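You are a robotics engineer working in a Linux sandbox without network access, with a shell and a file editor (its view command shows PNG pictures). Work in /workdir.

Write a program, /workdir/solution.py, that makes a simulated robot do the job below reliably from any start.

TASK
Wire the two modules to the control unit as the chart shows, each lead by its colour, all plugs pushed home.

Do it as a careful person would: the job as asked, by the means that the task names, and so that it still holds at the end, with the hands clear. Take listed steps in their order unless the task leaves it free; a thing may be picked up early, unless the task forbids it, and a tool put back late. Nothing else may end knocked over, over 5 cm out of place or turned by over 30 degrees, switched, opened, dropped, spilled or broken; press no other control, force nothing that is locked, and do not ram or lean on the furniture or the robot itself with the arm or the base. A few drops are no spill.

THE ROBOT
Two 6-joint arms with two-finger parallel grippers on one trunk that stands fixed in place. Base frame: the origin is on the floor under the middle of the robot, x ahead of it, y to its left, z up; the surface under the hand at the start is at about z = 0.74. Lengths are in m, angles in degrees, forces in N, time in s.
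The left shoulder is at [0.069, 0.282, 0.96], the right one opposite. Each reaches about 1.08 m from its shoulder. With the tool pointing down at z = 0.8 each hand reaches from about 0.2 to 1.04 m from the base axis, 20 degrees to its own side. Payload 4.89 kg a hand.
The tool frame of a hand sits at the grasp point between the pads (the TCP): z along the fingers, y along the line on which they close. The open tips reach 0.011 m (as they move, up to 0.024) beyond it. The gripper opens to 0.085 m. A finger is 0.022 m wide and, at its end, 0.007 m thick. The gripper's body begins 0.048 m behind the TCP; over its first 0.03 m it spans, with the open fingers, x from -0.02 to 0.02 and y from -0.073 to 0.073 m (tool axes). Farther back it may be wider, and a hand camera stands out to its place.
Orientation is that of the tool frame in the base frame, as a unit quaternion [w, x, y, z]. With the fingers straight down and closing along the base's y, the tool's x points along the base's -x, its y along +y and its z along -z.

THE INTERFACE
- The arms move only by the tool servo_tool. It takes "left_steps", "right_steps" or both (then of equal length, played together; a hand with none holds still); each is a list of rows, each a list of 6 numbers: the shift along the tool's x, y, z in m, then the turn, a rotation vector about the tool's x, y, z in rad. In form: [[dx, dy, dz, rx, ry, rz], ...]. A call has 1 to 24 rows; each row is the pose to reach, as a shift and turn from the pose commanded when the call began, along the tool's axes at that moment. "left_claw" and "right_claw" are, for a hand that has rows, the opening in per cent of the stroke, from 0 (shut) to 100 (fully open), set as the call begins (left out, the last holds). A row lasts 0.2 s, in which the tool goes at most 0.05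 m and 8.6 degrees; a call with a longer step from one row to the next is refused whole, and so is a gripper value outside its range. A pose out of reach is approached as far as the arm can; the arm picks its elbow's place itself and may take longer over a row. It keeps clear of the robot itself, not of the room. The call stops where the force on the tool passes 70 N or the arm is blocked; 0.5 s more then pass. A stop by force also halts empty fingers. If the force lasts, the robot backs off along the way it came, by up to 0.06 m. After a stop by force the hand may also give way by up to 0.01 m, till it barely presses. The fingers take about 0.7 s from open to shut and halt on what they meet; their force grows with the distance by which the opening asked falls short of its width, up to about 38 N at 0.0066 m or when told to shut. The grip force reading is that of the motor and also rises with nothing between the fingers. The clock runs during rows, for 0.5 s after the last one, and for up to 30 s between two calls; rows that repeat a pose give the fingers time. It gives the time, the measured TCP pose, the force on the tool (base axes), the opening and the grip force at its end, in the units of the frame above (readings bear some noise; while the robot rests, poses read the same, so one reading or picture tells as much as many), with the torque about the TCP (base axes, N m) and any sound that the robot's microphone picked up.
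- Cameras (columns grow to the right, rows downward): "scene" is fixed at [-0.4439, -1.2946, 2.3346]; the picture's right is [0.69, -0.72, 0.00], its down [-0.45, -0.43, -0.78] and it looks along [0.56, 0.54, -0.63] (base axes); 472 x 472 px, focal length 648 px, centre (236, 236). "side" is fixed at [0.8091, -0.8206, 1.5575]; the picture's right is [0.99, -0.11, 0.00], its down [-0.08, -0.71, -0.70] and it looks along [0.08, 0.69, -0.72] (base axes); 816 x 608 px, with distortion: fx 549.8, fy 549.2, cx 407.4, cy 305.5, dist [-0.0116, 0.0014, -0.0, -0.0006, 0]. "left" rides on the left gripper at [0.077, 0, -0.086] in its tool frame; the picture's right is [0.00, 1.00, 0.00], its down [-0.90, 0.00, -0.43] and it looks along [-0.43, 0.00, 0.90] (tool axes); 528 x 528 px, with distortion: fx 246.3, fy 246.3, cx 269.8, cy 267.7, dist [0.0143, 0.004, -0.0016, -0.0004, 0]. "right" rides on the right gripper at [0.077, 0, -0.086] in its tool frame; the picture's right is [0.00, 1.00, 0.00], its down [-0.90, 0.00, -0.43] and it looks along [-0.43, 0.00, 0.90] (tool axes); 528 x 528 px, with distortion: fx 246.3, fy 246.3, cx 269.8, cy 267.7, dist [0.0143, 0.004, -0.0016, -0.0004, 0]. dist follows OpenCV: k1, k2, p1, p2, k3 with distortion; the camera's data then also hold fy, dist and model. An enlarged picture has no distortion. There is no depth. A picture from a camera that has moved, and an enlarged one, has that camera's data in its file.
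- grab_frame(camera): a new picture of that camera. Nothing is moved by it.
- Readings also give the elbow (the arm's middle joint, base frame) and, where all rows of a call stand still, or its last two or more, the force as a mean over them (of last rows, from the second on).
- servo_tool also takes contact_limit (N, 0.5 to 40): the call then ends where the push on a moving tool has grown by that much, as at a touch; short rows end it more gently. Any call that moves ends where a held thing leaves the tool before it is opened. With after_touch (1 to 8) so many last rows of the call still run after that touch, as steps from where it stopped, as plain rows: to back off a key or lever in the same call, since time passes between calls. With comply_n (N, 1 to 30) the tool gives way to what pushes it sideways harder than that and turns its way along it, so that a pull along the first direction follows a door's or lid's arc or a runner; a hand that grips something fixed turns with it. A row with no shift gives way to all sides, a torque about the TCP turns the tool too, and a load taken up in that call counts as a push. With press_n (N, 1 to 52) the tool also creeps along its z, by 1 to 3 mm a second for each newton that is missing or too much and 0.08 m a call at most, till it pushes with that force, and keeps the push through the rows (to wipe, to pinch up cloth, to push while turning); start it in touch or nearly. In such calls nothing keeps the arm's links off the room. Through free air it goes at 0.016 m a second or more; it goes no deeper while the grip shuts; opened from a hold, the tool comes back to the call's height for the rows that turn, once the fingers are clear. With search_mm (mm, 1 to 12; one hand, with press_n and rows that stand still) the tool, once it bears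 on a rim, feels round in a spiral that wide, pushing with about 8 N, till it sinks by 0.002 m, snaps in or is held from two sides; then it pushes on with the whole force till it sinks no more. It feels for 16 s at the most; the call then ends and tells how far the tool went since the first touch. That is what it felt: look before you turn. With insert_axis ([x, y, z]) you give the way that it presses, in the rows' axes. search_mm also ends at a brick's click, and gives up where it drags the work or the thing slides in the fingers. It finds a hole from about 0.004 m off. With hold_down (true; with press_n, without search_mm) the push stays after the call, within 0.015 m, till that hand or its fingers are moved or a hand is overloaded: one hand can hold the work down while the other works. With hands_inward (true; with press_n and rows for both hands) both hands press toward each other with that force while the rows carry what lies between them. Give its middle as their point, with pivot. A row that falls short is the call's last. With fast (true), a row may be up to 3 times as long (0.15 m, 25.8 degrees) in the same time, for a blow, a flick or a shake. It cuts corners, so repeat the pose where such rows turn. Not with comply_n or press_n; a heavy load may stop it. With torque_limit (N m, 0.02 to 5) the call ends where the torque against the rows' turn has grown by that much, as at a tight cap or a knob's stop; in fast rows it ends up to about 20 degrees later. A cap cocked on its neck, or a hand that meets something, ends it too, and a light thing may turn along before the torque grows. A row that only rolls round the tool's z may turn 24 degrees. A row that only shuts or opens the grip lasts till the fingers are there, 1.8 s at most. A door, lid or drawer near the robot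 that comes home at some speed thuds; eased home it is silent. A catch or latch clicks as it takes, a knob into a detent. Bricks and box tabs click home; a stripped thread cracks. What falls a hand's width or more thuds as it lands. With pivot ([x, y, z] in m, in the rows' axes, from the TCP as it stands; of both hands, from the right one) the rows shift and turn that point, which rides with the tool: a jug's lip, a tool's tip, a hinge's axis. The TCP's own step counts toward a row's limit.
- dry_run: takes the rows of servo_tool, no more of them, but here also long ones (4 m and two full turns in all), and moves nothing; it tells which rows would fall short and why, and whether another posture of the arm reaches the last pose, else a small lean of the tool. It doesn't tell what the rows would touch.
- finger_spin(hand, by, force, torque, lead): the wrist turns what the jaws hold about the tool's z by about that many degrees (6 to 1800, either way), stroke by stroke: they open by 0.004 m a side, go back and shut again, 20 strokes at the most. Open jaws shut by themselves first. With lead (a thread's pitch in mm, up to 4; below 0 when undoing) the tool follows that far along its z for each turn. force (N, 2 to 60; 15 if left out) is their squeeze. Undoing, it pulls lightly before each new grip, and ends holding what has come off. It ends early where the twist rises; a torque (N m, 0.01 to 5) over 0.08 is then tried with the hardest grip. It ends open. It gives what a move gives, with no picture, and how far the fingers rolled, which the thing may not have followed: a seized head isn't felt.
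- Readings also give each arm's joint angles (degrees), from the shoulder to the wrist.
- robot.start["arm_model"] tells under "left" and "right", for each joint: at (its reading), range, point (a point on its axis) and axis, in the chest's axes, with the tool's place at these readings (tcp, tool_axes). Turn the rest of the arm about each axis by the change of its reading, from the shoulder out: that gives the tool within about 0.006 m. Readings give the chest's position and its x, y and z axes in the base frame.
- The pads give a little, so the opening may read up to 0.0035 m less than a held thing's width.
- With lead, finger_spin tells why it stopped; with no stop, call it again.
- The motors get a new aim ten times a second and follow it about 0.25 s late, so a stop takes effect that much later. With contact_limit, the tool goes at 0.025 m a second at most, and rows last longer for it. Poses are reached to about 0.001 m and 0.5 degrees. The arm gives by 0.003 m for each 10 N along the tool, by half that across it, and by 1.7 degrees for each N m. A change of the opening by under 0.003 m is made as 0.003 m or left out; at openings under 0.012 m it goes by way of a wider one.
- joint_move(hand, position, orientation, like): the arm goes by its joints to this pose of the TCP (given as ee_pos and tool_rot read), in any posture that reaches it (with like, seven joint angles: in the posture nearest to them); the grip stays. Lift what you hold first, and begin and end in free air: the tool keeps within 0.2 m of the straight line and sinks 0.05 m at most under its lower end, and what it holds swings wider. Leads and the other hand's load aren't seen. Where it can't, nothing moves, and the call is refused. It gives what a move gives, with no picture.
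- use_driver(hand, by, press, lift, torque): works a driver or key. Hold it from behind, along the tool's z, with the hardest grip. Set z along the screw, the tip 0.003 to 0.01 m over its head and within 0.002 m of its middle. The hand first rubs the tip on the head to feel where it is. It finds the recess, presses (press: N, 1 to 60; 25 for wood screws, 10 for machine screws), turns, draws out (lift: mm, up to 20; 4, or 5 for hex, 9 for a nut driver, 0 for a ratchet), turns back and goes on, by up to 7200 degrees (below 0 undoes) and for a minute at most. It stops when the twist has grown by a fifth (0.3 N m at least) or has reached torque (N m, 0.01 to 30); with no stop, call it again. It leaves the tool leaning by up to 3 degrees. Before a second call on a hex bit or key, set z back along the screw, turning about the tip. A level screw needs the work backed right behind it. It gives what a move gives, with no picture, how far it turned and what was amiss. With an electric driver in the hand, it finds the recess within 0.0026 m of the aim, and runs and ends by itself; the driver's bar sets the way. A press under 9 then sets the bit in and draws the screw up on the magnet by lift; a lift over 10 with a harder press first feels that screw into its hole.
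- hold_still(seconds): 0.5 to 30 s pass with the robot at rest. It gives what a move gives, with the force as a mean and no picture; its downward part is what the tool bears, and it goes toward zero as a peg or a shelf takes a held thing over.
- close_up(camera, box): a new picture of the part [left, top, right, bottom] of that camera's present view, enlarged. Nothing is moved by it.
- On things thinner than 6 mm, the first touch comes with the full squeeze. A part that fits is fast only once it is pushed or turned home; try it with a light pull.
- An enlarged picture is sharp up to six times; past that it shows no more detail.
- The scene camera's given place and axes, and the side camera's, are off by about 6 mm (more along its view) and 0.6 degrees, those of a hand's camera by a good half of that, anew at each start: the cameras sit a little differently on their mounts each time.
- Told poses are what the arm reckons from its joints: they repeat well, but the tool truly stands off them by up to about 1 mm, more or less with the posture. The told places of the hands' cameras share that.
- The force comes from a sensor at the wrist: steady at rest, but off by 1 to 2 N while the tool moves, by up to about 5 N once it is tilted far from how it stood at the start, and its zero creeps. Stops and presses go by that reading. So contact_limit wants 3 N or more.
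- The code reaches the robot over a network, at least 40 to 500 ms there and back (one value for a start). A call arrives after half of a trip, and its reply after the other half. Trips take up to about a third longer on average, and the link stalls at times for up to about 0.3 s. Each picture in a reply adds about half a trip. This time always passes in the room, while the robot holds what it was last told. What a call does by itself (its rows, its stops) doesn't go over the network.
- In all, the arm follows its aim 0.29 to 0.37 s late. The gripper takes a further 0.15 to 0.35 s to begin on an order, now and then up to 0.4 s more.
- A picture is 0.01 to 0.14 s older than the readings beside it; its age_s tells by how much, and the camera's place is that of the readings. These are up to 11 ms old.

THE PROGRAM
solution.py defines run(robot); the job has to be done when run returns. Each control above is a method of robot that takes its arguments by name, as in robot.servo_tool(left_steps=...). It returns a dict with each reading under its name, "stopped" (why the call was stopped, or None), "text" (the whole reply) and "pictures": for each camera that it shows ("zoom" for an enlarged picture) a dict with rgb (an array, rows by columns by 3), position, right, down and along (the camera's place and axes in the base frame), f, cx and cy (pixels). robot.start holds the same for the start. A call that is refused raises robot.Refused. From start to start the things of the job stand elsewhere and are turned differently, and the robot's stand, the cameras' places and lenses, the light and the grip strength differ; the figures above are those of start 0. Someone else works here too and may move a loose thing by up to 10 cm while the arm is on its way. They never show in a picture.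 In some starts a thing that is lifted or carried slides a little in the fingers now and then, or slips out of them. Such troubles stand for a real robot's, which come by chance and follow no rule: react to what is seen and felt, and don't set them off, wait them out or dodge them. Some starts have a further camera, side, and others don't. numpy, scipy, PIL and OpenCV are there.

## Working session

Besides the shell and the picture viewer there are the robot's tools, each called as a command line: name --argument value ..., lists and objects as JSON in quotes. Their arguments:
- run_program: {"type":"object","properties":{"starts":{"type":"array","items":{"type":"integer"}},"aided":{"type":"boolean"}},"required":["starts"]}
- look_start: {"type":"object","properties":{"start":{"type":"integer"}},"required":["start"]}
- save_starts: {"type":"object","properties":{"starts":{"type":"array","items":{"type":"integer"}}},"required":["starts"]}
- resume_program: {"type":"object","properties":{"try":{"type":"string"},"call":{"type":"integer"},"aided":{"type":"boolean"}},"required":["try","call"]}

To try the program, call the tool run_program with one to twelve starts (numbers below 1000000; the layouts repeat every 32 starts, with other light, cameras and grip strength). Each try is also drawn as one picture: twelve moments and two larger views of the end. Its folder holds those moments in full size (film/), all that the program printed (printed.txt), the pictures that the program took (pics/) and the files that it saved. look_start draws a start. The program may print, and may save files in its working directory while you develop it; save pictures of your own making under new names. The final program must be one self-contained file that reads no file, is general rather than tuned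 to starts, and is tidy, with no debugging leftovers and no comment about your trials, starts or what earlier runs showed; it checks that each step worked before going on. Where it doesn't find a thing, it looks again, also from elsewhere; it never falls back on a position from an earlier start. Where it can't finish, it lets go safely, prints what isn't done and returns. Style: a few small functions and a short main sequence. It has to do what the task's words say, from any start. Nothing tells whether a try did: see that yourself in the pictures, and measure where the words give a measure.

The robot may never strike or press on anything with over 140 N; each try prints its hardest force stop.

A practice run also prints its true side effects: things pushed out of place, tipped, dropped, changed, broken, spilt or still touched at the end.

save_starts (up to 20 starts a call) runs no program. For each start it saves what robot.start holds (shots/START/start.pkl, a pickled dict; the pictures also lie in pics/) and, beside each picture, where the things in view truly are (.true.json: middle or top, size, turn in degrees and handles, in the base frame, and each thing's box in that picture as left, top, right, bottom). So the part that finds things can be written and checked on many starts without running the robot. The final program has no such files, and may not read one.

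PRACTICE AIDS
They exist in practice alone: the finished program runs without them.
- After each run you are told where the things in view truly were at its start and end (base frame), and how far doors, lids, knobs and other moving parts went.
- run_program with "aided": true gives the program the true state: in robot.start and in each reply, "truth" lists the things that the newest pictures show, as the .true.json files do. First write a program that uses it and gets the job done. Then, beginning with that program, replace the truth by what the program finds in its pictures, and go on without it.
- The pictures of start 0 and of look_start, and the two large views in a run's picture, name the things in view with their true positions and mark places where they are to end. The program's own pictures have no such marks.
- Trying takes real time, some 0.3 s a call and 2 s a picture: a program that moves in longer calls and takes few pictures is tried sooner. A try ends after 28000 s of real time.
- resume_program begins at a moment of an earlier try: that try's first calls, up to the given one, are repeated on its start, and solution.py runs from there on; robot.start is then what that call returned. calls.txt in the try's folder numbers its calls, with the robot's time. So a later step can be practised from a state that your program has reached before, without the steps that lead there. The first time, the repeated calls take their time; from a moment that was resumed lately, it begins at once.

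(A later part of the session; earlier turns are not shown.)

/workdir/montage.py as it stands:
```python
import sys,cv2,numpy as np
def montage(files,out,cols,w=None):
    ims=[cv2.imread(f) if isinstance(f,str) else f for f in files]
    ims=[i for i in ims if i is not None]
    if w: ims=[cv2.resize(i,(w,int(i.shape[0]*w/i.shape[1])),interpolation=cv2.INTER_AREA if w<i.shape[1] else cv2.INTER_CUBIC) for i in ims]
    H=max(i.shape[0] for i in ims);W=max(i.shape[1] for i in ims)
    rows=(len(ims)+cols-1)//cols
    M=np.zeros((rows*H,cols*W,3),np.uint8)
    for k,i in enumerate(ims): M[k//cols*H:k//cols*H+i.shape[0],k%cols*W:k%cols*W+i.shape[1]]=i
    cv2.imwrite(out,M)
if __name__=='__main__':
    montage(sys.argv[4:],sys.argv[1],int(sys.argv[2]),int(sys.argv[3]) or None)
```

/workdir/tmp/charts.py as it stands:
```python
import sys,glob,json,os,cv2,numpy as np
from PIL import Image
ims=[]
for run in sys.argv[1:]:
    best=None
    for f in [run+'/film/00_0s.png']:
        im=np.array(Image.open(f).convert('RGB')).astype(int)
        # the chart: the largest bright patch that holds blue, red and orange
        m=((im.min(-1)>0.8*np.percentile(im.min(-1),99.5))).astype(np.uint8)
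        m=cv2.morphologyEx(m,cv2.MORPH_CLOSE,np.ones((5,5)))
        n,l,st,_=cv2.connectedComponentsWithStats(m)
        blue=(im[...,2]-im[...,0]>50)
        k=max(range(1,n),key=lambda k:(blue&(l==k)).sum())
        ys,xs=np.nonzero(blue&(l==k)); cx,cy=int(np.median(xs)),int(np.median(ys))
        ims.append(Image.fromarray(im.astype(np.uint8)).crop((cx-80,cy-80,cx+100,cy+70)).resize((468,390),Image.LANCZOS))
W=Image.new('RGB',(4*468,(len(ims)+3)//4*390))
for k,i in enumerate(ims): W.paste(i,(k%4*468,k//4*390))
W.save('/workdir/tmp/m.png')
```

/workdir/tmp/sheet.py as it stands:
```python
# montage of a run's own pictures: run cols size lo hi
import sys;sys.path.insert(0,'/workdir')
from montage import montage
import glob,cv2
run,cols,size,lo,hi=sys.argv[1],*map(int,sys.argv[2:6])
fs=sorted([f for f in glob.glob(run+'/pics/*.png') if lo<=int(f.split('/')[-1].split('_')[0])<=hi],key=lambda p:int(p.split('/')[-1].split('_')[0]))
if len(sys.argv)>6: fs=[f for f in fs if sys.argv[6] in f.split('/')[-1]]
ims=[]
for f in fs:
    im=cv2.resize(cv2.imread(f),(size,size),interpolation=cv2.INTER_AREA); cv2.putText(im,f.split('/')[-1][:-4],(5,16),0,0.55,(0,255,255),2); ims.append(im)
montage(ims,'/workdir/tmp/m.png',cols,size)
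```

```bash
cd /workdir && sed -n 1,400p src/4_job.py
```

```text
# ---------------------------------------------------------------- taking and laying plugs

def grasp(yaw, tilt):
    """A tool's pose in a plug's frame. With yaw 0 or 180 it takes the sides, with 90 the body's ends."""
    lean = np.radians(abs(tilt))
    if yaw % 180:  # the tips' edge passes over the nose and the boot, and ends level with the body's top
        slide = max(FINGER_HALF_WIDTH - 0.003 / np.sin(lean), 0)
        return tool_down(yaw=yaw, tilt=tilt) @ pose((slide, 0, -FINGER_TIP - 0.005 / np.cos(lean)))
    height = 0.0015 - BODY[2] + FINGER_TIP * np.cos(lean) + FINGER_HALF_WIDTH * np.sin(lean)
    return tool_down((-0.002, 0, 0), yaw, tilt) @ pose((0, 0, -height / np.cos(lean)))


def levelled(plug):
    """A lying plug's pose as the closing fingers will square it up."""
    pitch = -np.degrees(np.arcsin(plug[2, 0]))
    if abs(pitch) < 5 and plug[2, 3] < BENCH + BODY[2] + 0.0025:
        return pose((*plug[:2, 3], BENCH + BODY[2]), heading(plug))
    return pose((*plug[:2, 3], max(plug[2, 3], BENCH + BODY[2])), heading(plug), np.clip(pitch, -20, 20))


def turn_left_to_do(end, plug):
    """By how much a plug has to turn to face the boxes without a loop in its lead."""
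    return (end.side * heading(plug) + 60) % 360 - 60


def room_for(bench, end, tool, opening):
    """How far the fingers in that pose keep from the other plugs; none if the gripper meets a box or the bench."""
    points = apply(tool, gripper_points(opening))
    if bench.gap(points) < 0.004 or points[8:, 2].min() < BENCH + 0.005:
        return 0
    fingers = apply(tool, grid((-0.007, 0, 0.007), (-opening / 2 - 0.004, opening / 2 + 0.004), (0.02, 0.005, -0.01)))
    others = [other.pose for other in bench.lying(end)] + [bench.seat(other) for other in bench.ends if other.home]
    return min((np.linalg.norm(fingers[:, None] - apply(other, grid(np.linspace(-0.014, 0.018, 5), [0], [0])),
                               axis=-1).min() for other in others), default=1)


def choose_grasp(bench, end, goal, plugging):
    """The best hand, grasp and opening that can take a plug where it lies and bring it to the goal, or None."""
    styles = [(0, 15), (0, 25), (0, 7), (0, 33)]
    if not plugging:
        styles += [(180, 15), (180, 0), (0, -10), (180, 28), (0, -25)]
        styles += [(yaw, tilt) for tilt in (15, 28, 38) for yaw in (90, -90)]
    plug, tight = levelled(end.pose), [(None, 0.008)]
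    hands = sorted(bench.hands.values(), key=lambda hand: -hand.side * (plug[1, 3] + goal[1, 3] - 2 * bench.middle))
    if plugging and end.colour == "blue" and not end.other.home:
        hands = [bench.hands[end.side]]
    for hand, play, (yaw, tilt) in product(hands, (0.014, 0.008), styles):
        hold, opening = grasp(yaw, tilt), 2 * BODY[0 if yaw % 180 else 1] + play
        start, finish = plug @ hold, goal @ hold
        turn = end.side * (turn_left_to_do(end, goal) - turn_left_to_do(end, plug))
        if (hand.plug is None and abs(tool_yaw(finish) - tool_yaw(start) - turn) < 90
                and all(hand.reaches(tool) for tool in (start, raised(start, 0.09), finish, raised(finish, 0.06)))
                and (plugging or room_for(bench, end, finish, opening) > ROOM)):
            room = room_for(bench, end, start, opening)
            if room > ROOM:
                return hand, hold, opening
            tight.append(((hand, hold, opening), room))
    return None if plugging else best_of(tight)[0]


def examine(bench, end, view, reach):
    """Measures a loose plug in a close view."""
    twins = [other.pose for other in bench.lying(end) if other.colour == end.colour]
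    plugs = [(plug, share - 5 * apart(plug, end.pose))
             for plug, share in plugs_in(bench, view, end.colour, end.pose[:3, 3], reach)
             if all(apart(plug, twin) > min(0.015, apart(plug, end.pose)) for twin in twins)]
    guess = best_of(plugs)[0] if plugs else end.pose
    flat = [fit_plug(view, end.colour, pose((*guess[:2, 3], BENCH + body[2]), heading(guess)), LYING, body)
            for body in (BODY, ON_ITS_SIDE)]
    fits = [(plug, share + 0.05) for plug, share in flat]
    for enough, yaws, pitches in ((0.9, [0], [0]), (0.6, (-30, 0, 30), (0, 20))):  # rolled, or held up by its lead
        if best_of(fits)[1] < enough:
            fits += [fit_plug(view, end.colour, raised(guess, 0.003 * any(turn)) @ pose((0, 0, 0), *turn), ANYHOW)
                     for turn in product(yaws, pitches, (0, 30, 60))]
    plug, share = best_of(fits)
    flat = best_of(flat)  # DEV
    note("  examine", end, show(flat[0]), np.round([flat[1]], 2), *([] if plug is flat[0] else [show(plug), np.round(share, 2), truth(plug)]))  # DEV
    if share < 0.45:
        raise Retry(f"the {end} isn't where it was")
    return plug


def measure_hold(end):
    """Measures how the plug sits in the fingers; tells whether that is about as expected."""
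    hand, expected = end.hand, end.held
    body, trust = (ON_ITS_SIDE, 0.02) if hand.width < NARROW else (BODY, 0.1)  # in a hold that hasn't slipped
    view = hand.look(expected[:3, 3], 0.026)
    plug, share = fit_plug(view, end.colour, expected, HELD, body, held=True)
    tight = plug, share  # DEV
    if share < 0.8:
        plug, share = best_of([(plug, share + trust)] + [
            fit_plug(view, end.colour, expected @ pose((x, 0, z), pitch=pitch), SLIPPED, body, held=True)
            for x, z, pitch in [(0, 0, 0), *product((-0.004, 0.004), (-0.004, 0.002), (-10, 10))]])
    note("  hold", show(inverse(expected) @ tight[0]), round(tight[1], 2), *([] if plug is tight[0] else [show(inverse(expected) @ plug), round(share, 2)]), "true", truth(expected), "width", hand.width)  # DEV
    keep("hold", view, end.colour, expected, hand.pose)  # DEV
    if share < 0.4:
        raise Retry(f"the {end} isn't seen in the fingers")
    hand.plug = inverse(hand.pose) @ plug
    return np.linalg.norm(untwist(inverse(expected) @ plug) / np.repeat([0.004, 0.08], 3)) < 1


def close_on(end, hand, plug, tool):
    """Lowers the open fingers round a plug and grips it."""
    hand.feel_to(tool)
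    hand.grip(0)
    hand.plug, end.hand = inverse(hand.pose) @ plug, hand
    note("  gripped", hand.name, hand.width, "off", show(inverse(tool) @ hand.pose), hand.force, "yaw", round(tool_yaw(inverse(plug) @ tool)), "tilt", round(np.degrees(np.arccos(-(inverse(plug) @ tool)[2, 2]))), "tips", round(1000 * (apply(hand.pose, gripper_points(0.017))[:8, 2].min() - BENCH), 1))  # DEV
    if abs(hand.width - 2 * np.abs(hand.plug[1, :3]) @ BODY) > 0.0025:
        raise Retry(f"the fingers didn't close squarely on the {end}")


def draw(bench, cable, *offsets):
    """Pinches a lead at that pose on it, draws it through these offsets and lets go. Tells whether a hand could."""
    for hand, yaw in product(bench.free_hands(cable), (0, 180)):
        tool = tool_down((*cable[:2, 3], BENCH + FINGER_TIP + 0.001), heading(cable) + yaw)
        if all(hand.reaches(stop) and bench.gap(apply(stop, gripper_points(PINCH))) > 0.004
               for stop in (tool, pose(offsets[-1]) @ tool)):
            hand.go(raised(tool, 0.05), PINCH)
            hand.feel_to(tool)
            hand.grip(0)
            note("  pinched", hand.width, show(inverse(tool) @ hand.pose))  # DEV
            try:
                hand.move(*[pose(offset) @ hand.pose for offset in offsets], contact_limit=GUARD)
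            finally:
                hand.grip(PINCH)
                hand.move(raised(hand.pose, 0.07), contact_limit=GUARD)
            return True
    return False


def map_cables(bench, end, view):
    """The course of a lying plug's lead in a view from above, and the places (x, y) of all else that is in the way."""
    plug = levelled(end.pose)
    points = level_plane(np.add.outer(plug[:2, 3], (-0.28, 0.28)), BENCH + CABLE)[::2, ::2].reshape(-1, 3)
    shown = spot_cables(view, points, [bench.corners(name, 0.002) for name in bench.boxes])
    places, own = points[:, :2], shown[end.colour]
    cables = np.any(list(shown.values()), axis=0) | (places[:, 0] < bench.edge)
    path = trace_cable(plug, places[own], places[cables])
    gaps = KDTree(np.linspace(path[:-1], path[1:], 4).reshape(-1, 2)).query(places)[0]
    own &= (gaps < 0.006) | (np.abs(apply(inverse(plug), points)[:, :2]) < (0.028, 0.015)).all(1)
    return path, np.r_[places[cables & ~own], [plug[:2, 3] + 1]]


def plan_draws(bench, end, path, obstacles):
    """Ways to draw a plug back by its lead, the best first: the pinch's pose, its shift and the plug's."""
    def lack(room, places):
        return max(room - obstacles.query(places)[0].min(), 0)

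    obstacles, plans = KDTree(obstacles), []
    anchor = None if end.other.loose else (bench.seat(end.other) if end.other.home else end.other.held)[:2, 3]
    for k, turn, length in product(range(3, min(len(path) - 1, 20)), range(-60, 61, 20), np.arange(0.03, 0.13, 0.015)):
        course = bearings(path[k + 1] - path[k - 1])
        shift = length * directions(course + turn)
        way = np.r_[path[:k], path[k] + np.arange(0, length + 0.01, 0.01)[:, None] * directions(course + turn)]
        stiff = 1 - k / 20  # near the pinch the lead moves with it, further off it follows its own course
        place = stiff * (path[0] + shift) + (1 - stiff) * way[round(100 * length)]
        cost = 3 * lack(0.021, way[k:k + 1]) + lack(0.012, way[k:]) + lack(0.035, [place]) + 0.04 * (length + k / 100)
        cost += 0.5 * max(0.07 - bench.gap([[*place, BENCH]]), 0) + max(bench.edge + 0.04 - way[-1, 0], 0)
        cost += sum(0.5 * np.clip(0.03 - bench.outside_bow(lead, place[None])[0], 0, 0.06) for lead in bench.wired)
        if anchor is not None:
            reach = max(LENGTH[end.colour] - k / 100 - 0.05, np.linalg.norm(path[k] - anchor))
            cost += 3 * max(np.linalg.norm(path[k] + shift - anchor) - reach, 0)
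        plans.append((cost, pose((*path[k], BENCH), course + 180), shift, place - path[0]))
    return [plan[1:] for plan in sorted(plans, key=lambda plan: plan[0])]


def draw_out(bench, end):
    """Pinches a plug's lead where it lies free, and draws the plug from a tight spot to a clear one."""
    for hand in bench.free_hands(end.pose)[:1]:
        above = [hand.aimed_at(apply(levelled(end.pose), (-0.06, 0, 0)), 0.28, 0, tilt) for tilt in (-15, 0, 15)]
        hand.go(next(filter(hand.reaches, above), above[-1]), STROKE)
        view = hand.look()
        keep("draw", view, end.colour, end.pose, bench.boxes, bench.edge)  # DEV
        for cable, shift, plug_shift in plan_draws(bench, end, *map_cables(bench, end, view))[:100]:
            if draw(bench, cable, (*shift / 2, 0.004), (*shift, 0.004)):
                note("  draw_out", end, show(cable), np.round(shift, 3), np.round(end.pose[:2, 3] + plug_shift, 3))  # DEV
                end.pose = pose((*plug_shift, 0)) @ end.pose
                survey(bench, [end])
                return True
    return False


def is_covered(bench, end, view):
    """Whether another lead lies over a plug, or a fixed one so close that the fingers would take it too."""
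    plug, boxes = levelled(end.pose), [bench.corners(name, 0.002) for name in bench.boxes]
    places = grid(np.arange(-0.07, 0.05, 0.001), np.arange(-0.035, 0.035, 0.001), [BODY[2]])
    body = grid((-0.018, 0.018), (-0.011, 0.011), (-0.01, 0.01))
    tail = np.r_[grid([-0.015], (-0.008, 0.008), (-0.008, 0.008)), grid([-0.1], (-0.05, 0.05), [-0.005])]
    points, own = apply(plug, places), [apply(plug, body), apply(plug, tail)]
    shown = spot_cables(view, points, boxes)
    shown[end.colour] = spot_cables(view, points, boxes + own)[end.colour]
    fixed = {left.colour for left, _ in bench.wired}
    counts = [(np.abs(places[where, :2]) < ((0.018, 0.016) if colour in fixed else (0.013, 0.006))).all(1).sum()
              for colour, where in shown.items()]
    if max(counts): note("  cables", dict(zip(shown, map(int, counts))))  # DEV
    return max(counts) >= 25


def lowest_grip(view, plug, tool):
    """A tool pose, raised as far as the fingertips need to stay above the bench and any lead beside the plug."""
    beside = apply(placed(plug, (*plug[:2, 3], BENCH + CABLE / 2)),
                   grid(np.linspace(-0.014, 0.014, 8), np.r_[-0.024:-0.0135:0.002, 0.014:0.0245:0.002], [0]))
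    by_its_sides = abs(tool[:3, 1] @ plug[:3, 1]) > 0.5
    floor = BENCH + 0.001 + CABLE * (by_its_sides and view.shows_lead(beside).sum() > 2)
    return raised(tool, max(0, floor - apply(tool, gripper_points(2 * BODY[1]))[:8, 2].min()))


def take(bench, end, goal, plugging):
    """Looks at a plug from above and from close by, and grips it fit for that goal. Tells whether any grasp fits."""
    close = False
    for look in range(7):
        choice = choose_grasp(bench, end, goal, plugging)
        if choice is None:
            return False
        (hand, hold, opening), before = choice, end.pose
        hand.go(raised(levelled(before) @ hold, 0.035 if close else 0.09), opening)
        view = hand.look(before[:3, 3], 0.04 if close else 0.08)
        if not close: keep("far", view, end.colour, before, bench.boxes)  # DEV
        end.pose = examine(bench, end, view, 0.06 if close else 0.1)
        if close and apart(before, end.pose) < 0.004 and before[:3, 0] @ end.pose[:3, 0] > 0.9:
            plug = levelled(end.pose)
            try:
                close_on(end, hand, plug, lowest_grip(view, plug, plug @ hold))
            except Retry:
                if end.hand is not None and hand.width < 0.012:
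                    let_go(end)
                    draw_out(bench, end)
                raise
            return True
        close = close or look > 2 or not (is_covered(bench, end, view) and draw_out(bench, end))
    raise Retry(f"the views of the {end} don't agree")


def let_go(end, relief=(0, 0, 0)):
    """Opens the fingers, giving way by the relief, and lifts the hand off."""
    hand = end.hand
    end.pose, end.hand, hand.plug = end.held, None, None
    hand.shift(relief, opening=max(hand.width + 0.011, 0.028))
    hand.move(raised(hand.pose, 0.07), step=0.025)


def carry(end, *goals, guard=GUARD):
    """Moves a held plug through these poses, as long as the force on it stays under the guard."""
    hand = end.hand
    if hand.width > 0.012:
        hand.move(*[goal @ inverse(hand.plug) for goal in goals], step=0.025, contact_limit=guard)
    if hand.width < 0.012:
        raise Retry(f"the {end} slipped out")


def lay(bench, end, goal):
    """Carries a held plug over the other leads and sets it down."""
    hand, plug = end.hand, end.held
    height = max(plug[2, 3], goal[2, 3] + 0.035)
    carry(end, placed(plug, (*plug[:2, 3], height)), placed(goal, (*goal[:2, 3], height)))
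    try:
        carry(end, raised(goal, 0.01))
    except Caught:  # on something that the lead has drawn along
        goal = pose((-0.045 if goal[0, 3] > bench.edge + 0.09 else 0.045, 0, 0)) @ goal
        carry(end, raised(goal, 0.035), raised(goal, 0.01))
    hand.feel_to(goal @ inverse(hand.plug))
    end.layer = 1 + max(other.layer for other in bench.ends)
    let_go(end)


def nearness(bench, end, places):
    """A cost for a plug at these places (x, y) that grows as other plugs leave the fingers no room."""
    return sum(4 * np.maximum(0.056 - np.linalg.norm(places - other.pose[:2, 3], axis=1), 0)
               for other in bench.lying(end))


def crowding(bench, end, places):
    """A cost for laying a plug at these places (x, y): on other leads, near other plugs or at the bench's edge."""
    view = bench.overviews[LEFT if places[:, 1].mean() > bench.middle else RIGHT]
    footprint = grid(np.linspace(-0.018, 0.018, 13), np.linspace(-0.02, 0.02, 5), [BENCH + CABLE / 2])
    cost = 0.6 * view.shows_lead(np.pad(places, ((0, 0), (0, 1)))[:, None] + footprint).mean(1)
    cost += 4 * np.maximum(bench.edge + 0.045 - places[:, 0], 0)
    return cost + 10 * np.maximum(np.abs(places[:, 1] - bench.middle) - 0.56, 0) + nearness(bench, end, places)


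def lay_nearby(bench, end):
    plug = end.held
    x = min(plug[0, 3], bench.face(plug[1, 3] - 0.05, plug[1, 3] + 0.05) - 0.075)
    places = [x, plug[1, 3]] + grid(np.arange(-0.1, 0.011, 0.005), np.arange(-0.06, 0.061, 0.01))
    costs = 0.5 * np.linalg.norm(places - plug[:2, 3], axis=1) + crowding(bench, end, places)
    if plug[2, 3] > BENCH + 0.025:
        carry(end, placed(plug, (x, *plug[1:3, 3])), guard=None)
    lay(bench, end, placed(plug, (*places[costs.argmin()], BENCH + BODY[2])))


def set_down(bench, end):
    """Empties the hand that took this plug: lays it at a free place, or else just lets go."""
    for step in (lay_nearby, lambda _, end: let_go(end)):
        try:
            if end.hand is not None:
                step(bench, end)
        except Retry as trouble:
            print(trouble)


def persist(step, bench, *ends, tries=4):
    """Tries a step on these ends till it works, setting them down after each failure; tells whether it did."""
    for _ in range(tries):
        note("==", step.__name__, *ends[:1], _)  # DEV
        try:
            step(bench, *ends)
            return True
        except (Retry, ValueError) as trouble:  # the latter where a picture leaves nothing to fit
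            print(trouble)
            for end in ends:
                set_down(bench, end)
    return False


# ---------------------------------------------------------------- rearranging leads

def segment_distance(point, starts, finish):
    along = np.clip(((point - starts) * (finish - starts)).sum(1) / ((finish - starts) ** 2).sum(1), 0, 1)
    return np.linalg.norm(point - starts - along[:, None] * (finish - starts), axis=1)


def relocate(bench, end, places, yaws, costs):
    """Lays a plug at the cheapest of these places (x, y) to which a hand can bring it; returns its index."""
    for index in np.argsort(costs)[:80:4]:
        goal = pose((*places[index], BENCH + BODY[2]), yaws[index])
        if take(bench, end, goal, False):
            note("  lay", end, show(goal), "cost", round(costs[index], 3))  # DEV
            lay(bench, end, goal)
            return index
    draw_out(bench, end)
    raise Retry(f"no hand could get at the {end}")


def find_overhang(bench, end):
    """Where a lead of that end's colour leaves the bench without coming back, or None."""
    for side, y in ((end.side, 0.1), (end.side, 0.35), (-end.side, 0.15)):
        hand, y = bench.hands[side], bench.middle + side * y
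        if hand.plug is not None:
            continue
        for distance in (0.35, 0.22):
            hand.go(hand.aimed_at((bench.edge + 0.02, y, BENCH), distance, 0, 0), STROKE)
            cable = spot_overhang(hand.look(), end.colour, bench.edge, y)
            if cable is None:
                break
            y = cable[1, 3]
        else:
            return cable
    return None


def pull_in(bench, end, cable):
    """Pinches a lead where it hangs below that pose at the edge, as low as it can, and lays its end on the bench."""
    hand, y = bench.free_hands(cable)[0], cable[1, 3] + 0.025 * cable[1, 0]
    for depth in (0.14, 0.08, 0.03):
        tool = tool_down((bench.edge - 0.027, y, BENCH - depth), 0, 45)
        before = pose((-0.05, 0, 0)) @ tool
        hand.go(before, STROKE)
        hand.feel_to(tool)
        hand.grip(0)
        note("  pull_in", end, show(cable), depth, hand.width, show(hand.pose))  # DEV
        if hand.width > 0.002:
            break
        hand.move(before, opening=STROKE)
    aside = end.side * max(end.side * y, end.side * end.other.pose[1, 3] + 0.15 + depth)
    x = bench.face(aside - 0.1, aside + 0.1) - 0.13
    stops = [(bench.edge - 0.04, y, BENCH - depth), (bench.edge - 0.04, y, BENCH + 0.07 + depth),
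             (x, aside, BENCH + 0.07 + depth), (x, aside - end.side * depth, BENCH + 0.06)]
    try:
        hand.move(*[placed(tool, stop) for stop in stops], contact_limit=GUARD)
    finally:
        hand.grip(STROKE / 2)
    end.pose, end.seen = pose((x, aside, BENCH)), False


def find(bench, ends):
    """Makes sure of where these ends lie, and brings back any that hang over the edge."""
    for _ in range(3):
        missing = survey(bench, ends)
        if not missing:
            return
        cable = find_overhang(bench, missing[0])
        if cable is None:
            break
        pull_in(bench, missing[0], cable)
    raise Retry(f"the {missing[0]} isn't seen")


def hindrance(bench, places):
    """How much a plug at these places (x, y) would lie under the bows to come or under the sockets."""
    red, black, _, blue, _ = (np.maximum(0.05 - bench.outside_bow(lead, places), 0) for lead in bench.leads)
    faces = np.where(places[:, 1] > bench.middle, bench.face(bench.middle, 1), bench.face(-1, bench.middle))
    sockets = np.minimum(places[:, 0] - faces + 0.09, 0.38 - np.abs(places[:, 1] - bench.middle))
    return red + black + 0.3 * np.minimum(blue, 0.05) + np.maximum(sockets, 0)


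def clearing_places(bench, end):
    """Places (x, y) for a long lead's plug, with its yaw, where the far plug would be drawn to, and a cost."""
    here, far = end.pose[:2, 3], end.other.pose[:2, 3]
    places = here + grid(np.arange(-0.22, 0.02, 0.005), end.side * np.arange(-0.04, 0.25, 0.01))
    drawn = np.maximum(np.linalg.norm(places - far, axis=1) - LENGTH[end.colour], 0)
```

```bash
cd /workdir && sed -n 400,750p src/4_job.py; cat src/dev.txt
```

```text
    drawn = np.maximum(np.linalg.norm(places - far, axis=1) - LENGTH[end.colour], 0)
    trailing = far + drawn[:, None] * unit(here - far)
    behind = here + 0.58 * (far - here)
    worse = np.maximum(hindrance(bench, trailing) - hindrance(bench, far[None]), 0)
    costs = 3 * (hindrance(bench, places) + worse) + crowding(bench, end, places)
    costs += 0.25 * np.linalg.norm(places - here, axis=1) + 0.3 * drawn + 0.5 * nearness(bench, end.other, trailing)
    for other in bench.lying(end):
        costs += 4 * np.maximum(0.035 - segment_distance(other.pose[:2, 3], places, behind), 0)
    return places, bearings(places - behind), trailing, costs


def move_out(bench, end):
    """Lays a long lead's plug clear of the bows to come, so that its own lead covers no other plug."""
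    find(bench, [end])
    places, yaws, trailing, costs = clearing_places(bench, end)
    chosen = relocate(bench, end, places, yaws, costs)
    end.other.pose = placed(end.other.pose, (*trailing[chosen], BENCH + BODY[2]))
    survey(bench, [end, end.other])


def pair_blue_plugs(bench):
    """Pairs the blue plugs so that those of a lead lie in line and its length apart."""
    def misfit(left, right):
        askew = abs((inverse(left.pose) @ right.pose)[1, 3]) + abs((inverse(right.pose) @ left.pose)[1, 3])
        return abs(apart(left.pose, right.pose) - LENGTH["blue"]) + 0.1 * askew

    (a, b), (c, d) = bench.leads[3:]
    note("pairing", round(misfit(a, d) + misfit(c, b), 3), round(misfit(a, b) + misfit(c, d), 3))  # DEV
    if misfit(a, d) + misfit(c, b) < misfit(a, b) + misfit(c, d):
        b.swap(d)


def clear_front(bench):
    """Moves those plugs of the long leads that the short leads would cover, the foremost first."""
    ends = [end for end in bench.ends if end.colour not in SHORT_LEADS]
    moves = dict.fromkeys(ends, 0)
    survey(bench, ends)
    pair_blue_plugs(bench)
    while in_the_way := [end for end in ends if end.seen and moves[end] < 2 and
                         hindrance(bench, end.pose[None, :2, 3])[0] > 0.02 + 0.015 * moves[end]]:
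        end = min(in_the_way, key=lambda end: end.pose[0, 3])
        moves[end] += 1
        persist(move_out, bench, end, tries=2)


def make_ready(bench, end):
    """Lays a plug so that a hand can take it the right way for its socket."""
    plug, seat = levelled(end.pose), bench.seat(end)
    turn = turn_left_to_do(end, plug)
    y = np.clip(np.clip(plug[1, 3], seat[1, 3] - 0.38, seat[1, 3] + 0.38), bench.middle - 0.42, bench.middle + 0.42)
    face = bench.face(y - 0.1, y + 0.1)
    wish = np.array([np.clip(plug[0, 3], face - 0.13, face - 0.08), y])
    places = wish + grid(np.arange(-0.04, 0.011, 0.005), np.arange(-0.08, 0.081, 0.01))
    costs = np.linalg.norm(places - wish, axis=1) + crowding(bench, end, places)
    if not end.other.loose:
        anchor = bench.seat(end.other) if end.other.home else end.other.held
        reach = max(apart(plug, anchor), 0.18) if end.other.home else apart(plug, anchor) - 0.015
        costs += 5 * np.maximum(np.linalg.norm(places - anchor[:2, 3], axis=1) - reach, 0)
    note("make_ready", end, show(plug), "turn", round(turn))  # DEV
    yaw = end.side * np.clip(turn, 0, 45 if end.other.home and end.colour in SHORT_LEADS else 80)
    relocate(bench, end, places, np.full(len(places), yaw), costs)


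def untwist_lead(end):
    """Lets go of a plug a little above the bench, so that its twisted lead rolls it upright."""
    note("  untwist", end)  # DEV
    carry(end, pose((0, -0.01 * end.side, 0.025)) @ end.held)
    let_go(end)


def fetch(bench, end):
    """Gets a plug into a hand, held the right way for its socket. A blue one is keyed, and narrower on its side."""
    for attempt in range(4):
        if end.hand is not None:
            return
        find(bench, [end])
        if turn_left_to_do(end, end.pose) > 135 or not take(bench, end, bench.seat(end), True):
            make_ready(bench, end)
        elif end.colour == "blue" and end.hand.width < NARROW and attempt < 2:
            untwist_lead(end)
    if end.hand is None:
        raise Retry(f"the {end} can't be taken the right way")


# ---------------------------------------------------------------- plugging in

def locate_box(bench, hand, end):
    """Looks at an end's box from above its socket; returns the picture and the plug's pose when home."""
    box = bench.boxes[end.box]
    view = hand.look(apply(box, (0, 0.7 * LABELS[end.box][end.socket][0], SOCKET_HEIGHT)), 0.09)
    seen, share = fit_box(view, end.box, box)
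    note("  box", end.box, show(inverse(box) @ seen), round(share, 2))  # DEV
    if share < 0.2:
        seen = search_box(bench.boxes, hand.look(), end.box)
        if seen is None:
            raise Retry(f"box {end.box} isn't where it was")
    bench.boxes[end.box] = placed(seen, (*seen[:2, 3], BENCH))
    return view, end.seat(seen)


def bring_to_socket(bench, end):
    """Carries a held plug over its socket, finds that anew and lowers the plug before it; returns its seat."""
    plug, over = end.held, raised(bench.seat(end), 0.07)
    lifted = placed(plug, (*plug[:2, 3], max(plug[2, 3], over[2, 3] - 0.03)))
    face = bench.face(plug[1, 3], over[1, 3])

    def way(x, near):
        return lifted, placed(lifted, (min(x, plug[0, 3]), *lifted[1:3, 3])), placed(near, (x, *near[1:3, 3])), over

    end.hand.make_room(over)
    try:
        carry(end, *way(face - 0.065, over))
    except Caught:
        carry(end, *way(face - 0.24, raised(over, -0.04)))  # round the front of the bows
    _, seat = locate_box(bench, end.hand, end)
    before = seat @ pose((-NOSE[end.colour] - 0.014, 0, 0))
    carry(end, raised(before, 0.07), before)
    return seat


def line_up(end, seat):
    """Measures the hold where no label lies behind the plug, and sets its nose just before the socket."""
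    for _ in range(3):
        carry(end, seat @ pose((-0.04, 0, 0)), guard=None)
        if measure_hold(end):
            break
    goal = seat @ pose((-NOSE[end.colour] - 0.003, 0, 0))
    for _ in range(3):
        carry(end, goal, guard=None)
        if np.abs((inverse(goal) @ end.held)[1:3, 3]).max() < 0.0005:
            break


def push(end, seat, overshoot):
    """Pushes a plug in till it snaps or sticks, and at most by overshoot past its seat, as the box may slide.

    Returns how far it has come past its seat, or None if it snapped in.
    """
    hand, axis, zero = end.hand, seat[:3, 0], end.hand.force
    zero_moment = hand.moment  # DEV

    def past():
        return (inverse(seat) @ end.held)[0, 3]

    stopped = hand.shift(axis * max(-past() - 0.004, 0.002))
    while not hand.snapped:
        force = hand.force - zero
        along = -force @ axis
        note("    push", round(-past() * 1000, 1), np.round(force, 1), np.round(hand.moment - zero_moment + np.cross(hand.pose[:3, 3] - (hand.pose @ hand.plug @ pose((0.02, 0, 0)))[:3, 3], force), 2))  # DEV
        on_rim = along > 14 and past() < 0.0025 - NOSE[end.colour]
        if stopped or on_rim or along > 45 or past() > overshoot or hand.width < 0.012:
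            return past()
        stopped = hand.shift(axis * 0.003 + 0.0001 * (force + along * axis))
    note("    push", round(-past() * 1000, 1), np.round(hand.force - zero, 1), "True")  # DEV
    hand.shift(axis * 0.0015)
    return None


def leave_in_socket(end, seat):
    end.home = True
    let_go(end, 0.00025 * max(-end.hand.force @ seat[:3, 0] - 5, 0) * -seat[:3, 0])


def look_into_socket(bench, hand, end):
    """An end's seat, and how far out of it its plug is seen to stand."""
    for yaw in (0, 30, -30):
        hand.go(raised(bench.seat(end) @ grasp(0, 15) @ pose(yaw=yaw), 0.07), 0.028)
        view, seat = locate_box(bench, hand, end)
        plug, share = best_of(fit_plug(view, end.colour, seat @ pose((x, 0, 0)), SEATED, body)
                              for x in (0, -0.005) for body in (BODY, ON_ITS_SIDE))
        note("  is_home", end, show(inverse(seat) @ plug), round(share, 2), "true", truth(seat))  # DEV
        if share > 0.3:
            return seat, -(inverse(seat) @ plug)[0, 3]
    end.home = False
    raise Retry(f"the {end} isn't in its socket")


def check_home(bench, end, snapped=True):
    """Looks whether a plug is flush in its socket; takes it anew and pushes if it isn't or if it didn't snap."""
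    hand = bench.free_hands(bench.seat(end))[0]
    for _ in range(4):
        seat, out = look_into_socket(bench, hand, end)
        if snapped and out < 0.0022:
            return
        plug, end.home = seat @ pose((-out, 0, 0)), False
        hand.move(raised(plug @ grasp(0, 15), 0.025))
        close_on(end, hand, plug, plug @ grasp(0, 15))
        push(end, seat, 0.06)
        leave_in_socket(end, seat)
        snapped = True
    end.home = False
    raise Retry(f"the {end} doesn't go home")


def connect(bench, end):
    """Gets one end of a lead home."""
    if end.home:
        return check_home(bench, end)
    fetch(bench, end)
    seat = bring_to_socket(bench, end)
    for _ in range(3):
        line_up(end, seat)
        past = push(end, seat, 0.004)
        if past is None or past > 0.0025 - NOSE[end.colour]:
            leave_in_socket(end, seat)
            return check_home(bench, end, past is None)
    raise Retry(f"the {end} doesn't enter its socket")


# ---------------------------------------------------------------- the leads

def choose_outer_plug(bench, first, second):
    find(bench, [first, second])
    if abs(first.pose[1, 3] - bench.middle) < abs(second.pose[1, 3] - bench.middle):
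        first.swap(second)


def wire_short_lead(bench, lead):
    """Brings a short lead round from beside its module, outer plug first, with the other trailing."""
    first, second = sorted(lead, key=lambda end: end.box != "unit")
    persist(choose_outer_plug, bench, first, second, tries=1)
    if persist(connect, bench, first):
        second.pose = bench.seat(first) @ pose((-0.1, 0.15 * second.side, 0))
    persist(connect, bench, second)


def cross(leads):
    """Whether the straight lines between the plugs of two leads cross or come close."""
    lines = np.array([[end.pose[:2, 3] for end in lead[::-1]] for lead in leads])
    shared = lines[:, 0, 1].max(), lines[:, 1, 1].min()
    gaps = np.subtract(*(np.interp(shared, line[:, 1], line[:, 0]) for line in lines))
    return gaps.min() < 0.02 and gaps.max() > -0.02


def order_blue_leads(bench):
    """Settles which blue lead goes first, and where: it is to lie on top and to leave the other's plugs free."""
    def rest(lead):
        return next(other for other in bench.leads[3:] if other is not lead)

    def cost(lead, sockets):
        own, others = (np.array([end.pose[:2, 3] for end in ends]) for ends in (lead, rest(lead)))
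        on_top = max(end.layer for end in lead) > max(end.layer for end in rest(lead))
        covering = np.clip(0.055 - bench.outside_bow(sockets, others), 0, 0.07).sum()
        return covering + 0.1 * (own - others)[:, 0].mean() - on_top * (0.07 if cross(bench.leads[3:]) else 0.015)

    lead, sockets = min(product(bench.leads[3:], repeat=2), key=lambda choice: cost(*choice))
    note("  blue order", *sockets, cross(bench.leads[3:]), [e.layer for e in bench.ends[6:]], [round(cost(*c), 3) for c in product(bench.leads[3:], repeat=2)])  # DEV
    for end, twin in zip(lead, sockets):
        end.swap(twin)
    bench.leads[3:] = sockets, rest(sockets)


def hang_together(left, right):
    """Draws two held plugs gently apart and feels whether they are on one lead."""
    for end in (right, left):
        carry(end, raised(end.held, 0.02))
    hand, tail = left.hand, (BOOT[1, 0], 0, 0)
    way = apply(left.held, tail) - apply(right.held, tail)
    slack = LENGTH["blue"] + 2 * tail[0] - np.linalg.norm(way)
    if slack > 0.015:
        carry(left, pose((slack - 0.01) * unit(way)) @ left.held)
    before = hand.pose  # DEV
    taut = hand.follow(poses_between(hand.pose, pose(0.05 * unit(way)) @ hand.pose, 0.0025), contact_limit=4)
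    note("  taut", bool(taut), "slack", round(slack, 4), "went", round(apart(before, hand.pose), 4), hand.force, right.hand.force)  # DEV
    hand.shift(-0.015 * unit(way))
    if min(hand.width, right.hand.width) < 0.012:
        raise Retry("a blue plug slipped out")
    return bool(taut)


def take_both_ends(bench, left, right):
    """Takes both ends of a long lead, so that neither strays."""
    find(bench, [left, right])
    fetch(bench, left)
    fetch(bench, right)
    if left.hand is None:
        raise Retry(f"the {left} had to be set down")


def take_first_blue_lead(bench, *ends):
    find(bench, ends)
    order_blue_leads(bench)
    (left, right), (_, twin) = bench.leads[3:]
    take_both_ends(bench, left, right)
    if not hang_together(left, right):
        set_down(bench, right)
        right.swap(twin)
        raise Retry("the two blue plugs were of different leads")


def hold_up(bench, end, y):
    """Lifts a held plug to that y, in front of the sockets."""
    plug = end.held
    x = min(plug[0, 3], bench.face(bench.middle, plug[1, 3]) - 0.1)
    carry(end, pose((0, -0.01 * end.side, 0.03)) @ plug, pose((x, y, BENCH + 0.06), 70 * end.side))


def give_slack(bench, left, right):
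    """Holds a lead's left plug where the right one reaches its socket with ease, without pulling it taut."""
    y = np.clip(left.held[1, 3], *(bench.seat(right)[1, 3] + np.array([0.3, 0.38])))
    if y > left.held[1, 3] - 0.02:
        hold_up(bench, right, right.held[1, 3] + y - left.held[1, 3] + 0.04)
    hold_up(bench, left, y)


def wire_held_lead(bench, left, right):
    if left.hand is not None:
        persist(give_slack, bench, left, right, tries=1)
    persist(connect, bench, right)
    persist(connect, bench, left)


def wire_blue_leads(bench):
    if persist(take_first_blue_lead, bench, *bench.leads[3], *bench.leads[4]):
        wire_held_lead(bench, *bench.leads[3])
        persist(take_both_ends, bench, *bench.leads[4], tries=2)
        wire_held_lead(bench, *bench.leads[4])


def check_all(bench):
    """Looks at every plug once more, and connects again those that have come out."""
    for end in sorted(bench.ends, key=lambda end: -bench.seat(end)[1, 3]):
        persist(connect, bench, end, tries=3)


def park(bench):
    for hand in bench.hands.values():
        hand.park()


def run(robot):
    bench = Bench(robot)
    red, black, (orange_left, orange_right) = bench.leads[:3]
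    if persist(find_boxes, bench, tries=2):
        persist(clear_front, bench)
        wire_short_lead(bench, red)
        wire_short_lead(bench, black)
        persist(connect, bench, orange_left)
        wire_blue_leads(bench)
        persist(connect, bench, orange_right)
        check_all(bench)
    persist(park, bench)
    for end in bench.ends:
        if not end.home:
            print(f"Not done: the {end} isn't home.")


# ---- development aids
import time, collections
DEV = {"calls": 0, "time": collections.Counter(), "sim": 0, "pic": ""}


def show(frame):
    e = Rotation.from_matrix(frame[:3, :3]).as_euler("ZYX", degrees=True)
    return "[%.1f %.1f %.1f|%.0f %.0f %.0f]" % (*(frame[:3, 3] * 1000), *e)


def note(*items):
    import re
    print("#%d" % DEV["calls"], re.sub(r"np\.float64\(([^)]*)\)", r"\1", " ".join(str(i) for i in items)).replace("'", ""), flush=True)


def truth(frame):
    things = [t for t in DEV.get("truth") or [] if "plug" in t["name"]]
    if not things:
        return ""
    t = min(things, key=lambda t: np.linalg.norm(t["centre"] - frame[:3, 3]))
    centre = apply(inverse(frame), t["centre"]) - [0.0015 * ("blue" in t["name"]), 0, 0]
    return "<%.1f %.1f %.1f tilt %s>" % (*(centre * 1000), t.get("tilt"))


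def keep(name, *things):
    import os, pickle
    os.makedirs("kept", exist_ok=True)
    plain = [dict(lens=t.lens, error=t.mount_error.copy(), gripper=t.gripper) if isinstance(t, View) else t for t in things]
    pickle.dump((plain, DEV.get("truth")), open("kept/%s_%03d.pkl" % (name, DEV["calls"]), "wb"))


class Spy:
    def __init__(self, robot):
        self.robot, self.start, self.Refused = robot, robot.start, robot.Refused

    def __getattr__(self, name):
        def call(**kw):
            DEV["calls"] += 1
            if DEV["calls"] > 700:
                raise SystemError("too many calls")
            t = time.time()
            reply = getattr(self.robot, name)(**kw)
            DEV["time"][name] += round(time.time() - t, 1)
            if reply.get("truth"):
                DEV["truth"] = reply["truth"]["things"] if isinstance(reply["truth"], dict) else reply["truth"]
            if "heard" in reply["text"] and "snap" not in reply["text"]:
                note("   HEARD", reply["text"][reply["text"].index("heard"):][:60].replace("\n", " "))
            if name in ("grab_frame", "close_up"):
                import os
                from PIL import Image
                os.makedirs("calls", exist_ok=True)
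                for picture in reply["pictures"].values():
                    Image.fromarray(picture["rgb"]).save("calls/%03d.jpg" % DEV["calls"], quality=88)
            return reply
        return call


real_run = run


def run(robot):
    import builtins, io, contextlib, traceback, warnings
    warnings.simplefilter("ignore")
    t = time.time()
    with open("log.txt", "w", buffering=1) as f, contextlib.redirect_stdout(f):
        try:
            real_run(Spy(robot))
        except Exception:
            traceback.print_exc(file=f)
        note("real time", time.strftime("%H:%M:%S", time.gmtime(t)), round(time.time() - t), {k: round(v) for k, v in DEV["time"].items()})
    lines = open("log.txt").read().split("\n")
    print("\n".join([l[:150] for l in lines if l and not l.startswith("#")][-6:]), lines[-2])
```

View /workdir/runs/020_start31/film.png

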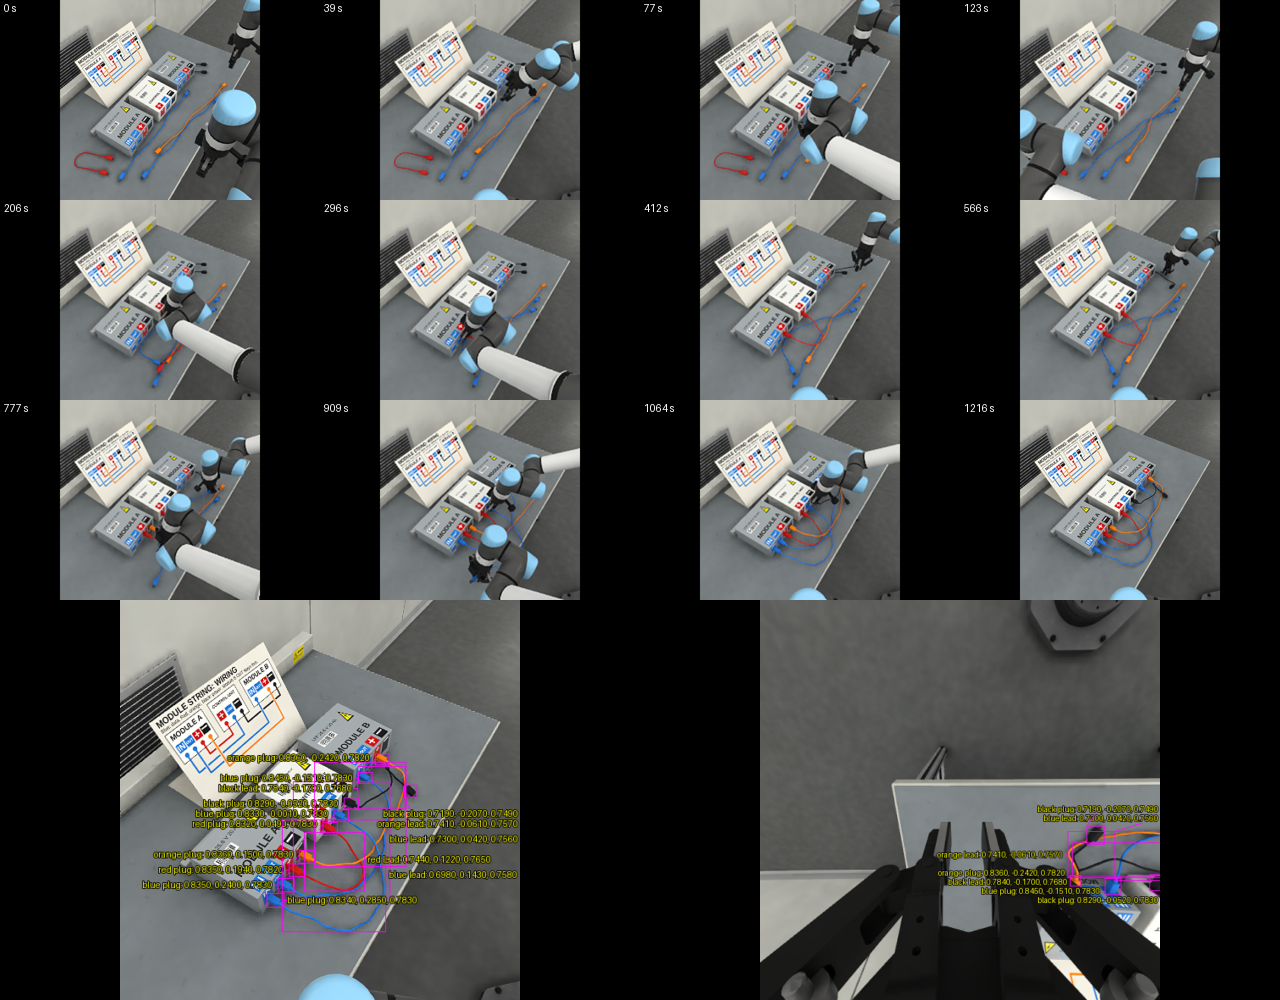

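```bash
cd /workdir && python3 tmp/charts.py runs/020_start28 runs/020_start29 runs/020_start30 runs/020_start31 && cp tmp/m.png tmp/m_charts.png; ls runs/020_start31/pics | grep png | tr '\n' ' '; ls runs/020_start31/film
```

```text
000_left.png 000_right.png 000_scene.png 000_side.png 003_left.png 006_zoom.png 009_zoom.png 011_zoom.png 014_zoom.png 018_right.png 020_zoom.png 023_zoom.png 025_zoom.png 028_zoom.png 032_left.png 034_right.png 037_left.png 040_zoom.png 042_zoom.png 056_left.png 058_right.png 060_right.png 064_zoom.png 066_zoom.png 079_right.png 082_left.png 083_left.png 084_left.png 087_zoom.png 089_zoom.png 101_left.png 103_zoom.png 106_zoom.png 112_zoom.png 115_zoom.png 126_zoom.png 130_left.png 132_zoom.png 136_zoom.png 150_left.png 152_zoom.png 154_zoom.png 160_zoom.png 163_zoom.png 174_zoom.png 176_right.png 177_right.png 179_zoom.png 181_zoom.png 193_right.png 195_right.png 197_zoom.png 199_zoom.png 216_right.png 218_zoom.png 221_zoom.png 236_right.png 238_zoom.png 241_zoom.png 256_right.png 258_zoom.png 260_zoom.png 275_right.png 278_zoom.png 280_zoom.png 292_right.png 295_zoom.png 297_zoom.png 308_right.png 310_zoom.png 312_zoom.png 324_right.png 326_zoom.png 328_zoom.png 339_left.png 341_zoom.png 343_zoom.png 348_zoom.png 351_zoom.png 361_zoom.png 365_right.png 369_left.png 372_right.png 375_left.png 376_left.png 378_zoom.png 380_zoom.png 391_left.png 393_zoom.png 395_zoom.png 399_right.png 401_zoom.png 403_zoom.png 414_right.png 416_zoom.png 418_zoom.png 429_zoom.png 432_zoom.png 442_zoom.png 445_zoom.png 449_zoom.png 461_zoom.png 464_right.png 467_left.png 469_left.png 471_zoom.png 473_zoom.png 478_right.png 480_zoom.png 482_zoom.png 488_zoom.png 491_zoom.png 504_zoom.png 507_zoom.png 510_zoom.png 522_zoom.png 524_right.png 527_zoom.png 529_zoom.png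 533_zoom.png 536_zoom.png 548_zoom.png 550_zoom.png 552_zoom.png 555_zoom.png 557_zoom.png 559_zoom.png 562_zoom.png 565_right.png 567_zoom.png 569_zoom.png 573_zoom.png 576_zoom.png 590_zoom.png 592_zoom.png 594_zoom.png 597_right.png 599_zoom.png 601_zoom.png 612_right.png 614_zoom.png 617_right.png 629_right.png 631_right.png 633_zoom.png 636_right.png 647_right.png 649_zoom.png 653_right.png 00_0s.png
01_39s.png
02_77s.png
03_123s.png
04_206s.png
05_296s.png
06_412s.png
07_566s.png
08_777s.png
09_909s.png
10_1064s.png
11_1216s.png
```

View /workdir/tmp/m_charts.png

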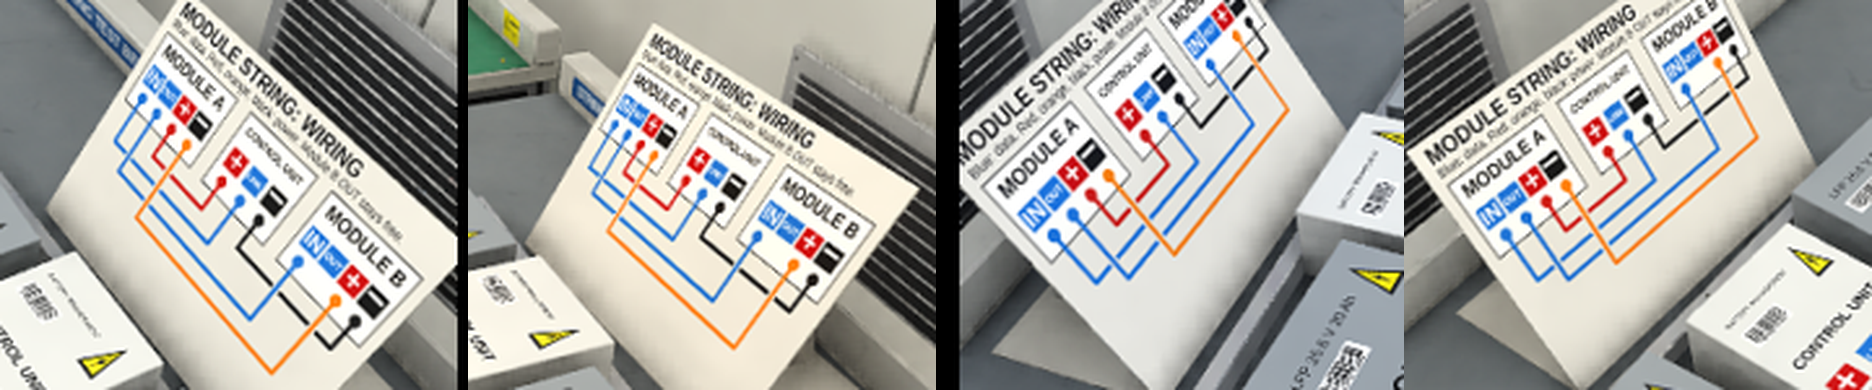

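```bash
cd /workdir && cmp solution.py tmp/final_v7.py && python3 tmp/sheet.py runs/020_start31 5 380 176 328 && cp tmp/m.png tmp/m_31.png
```

```text
(no output)
```

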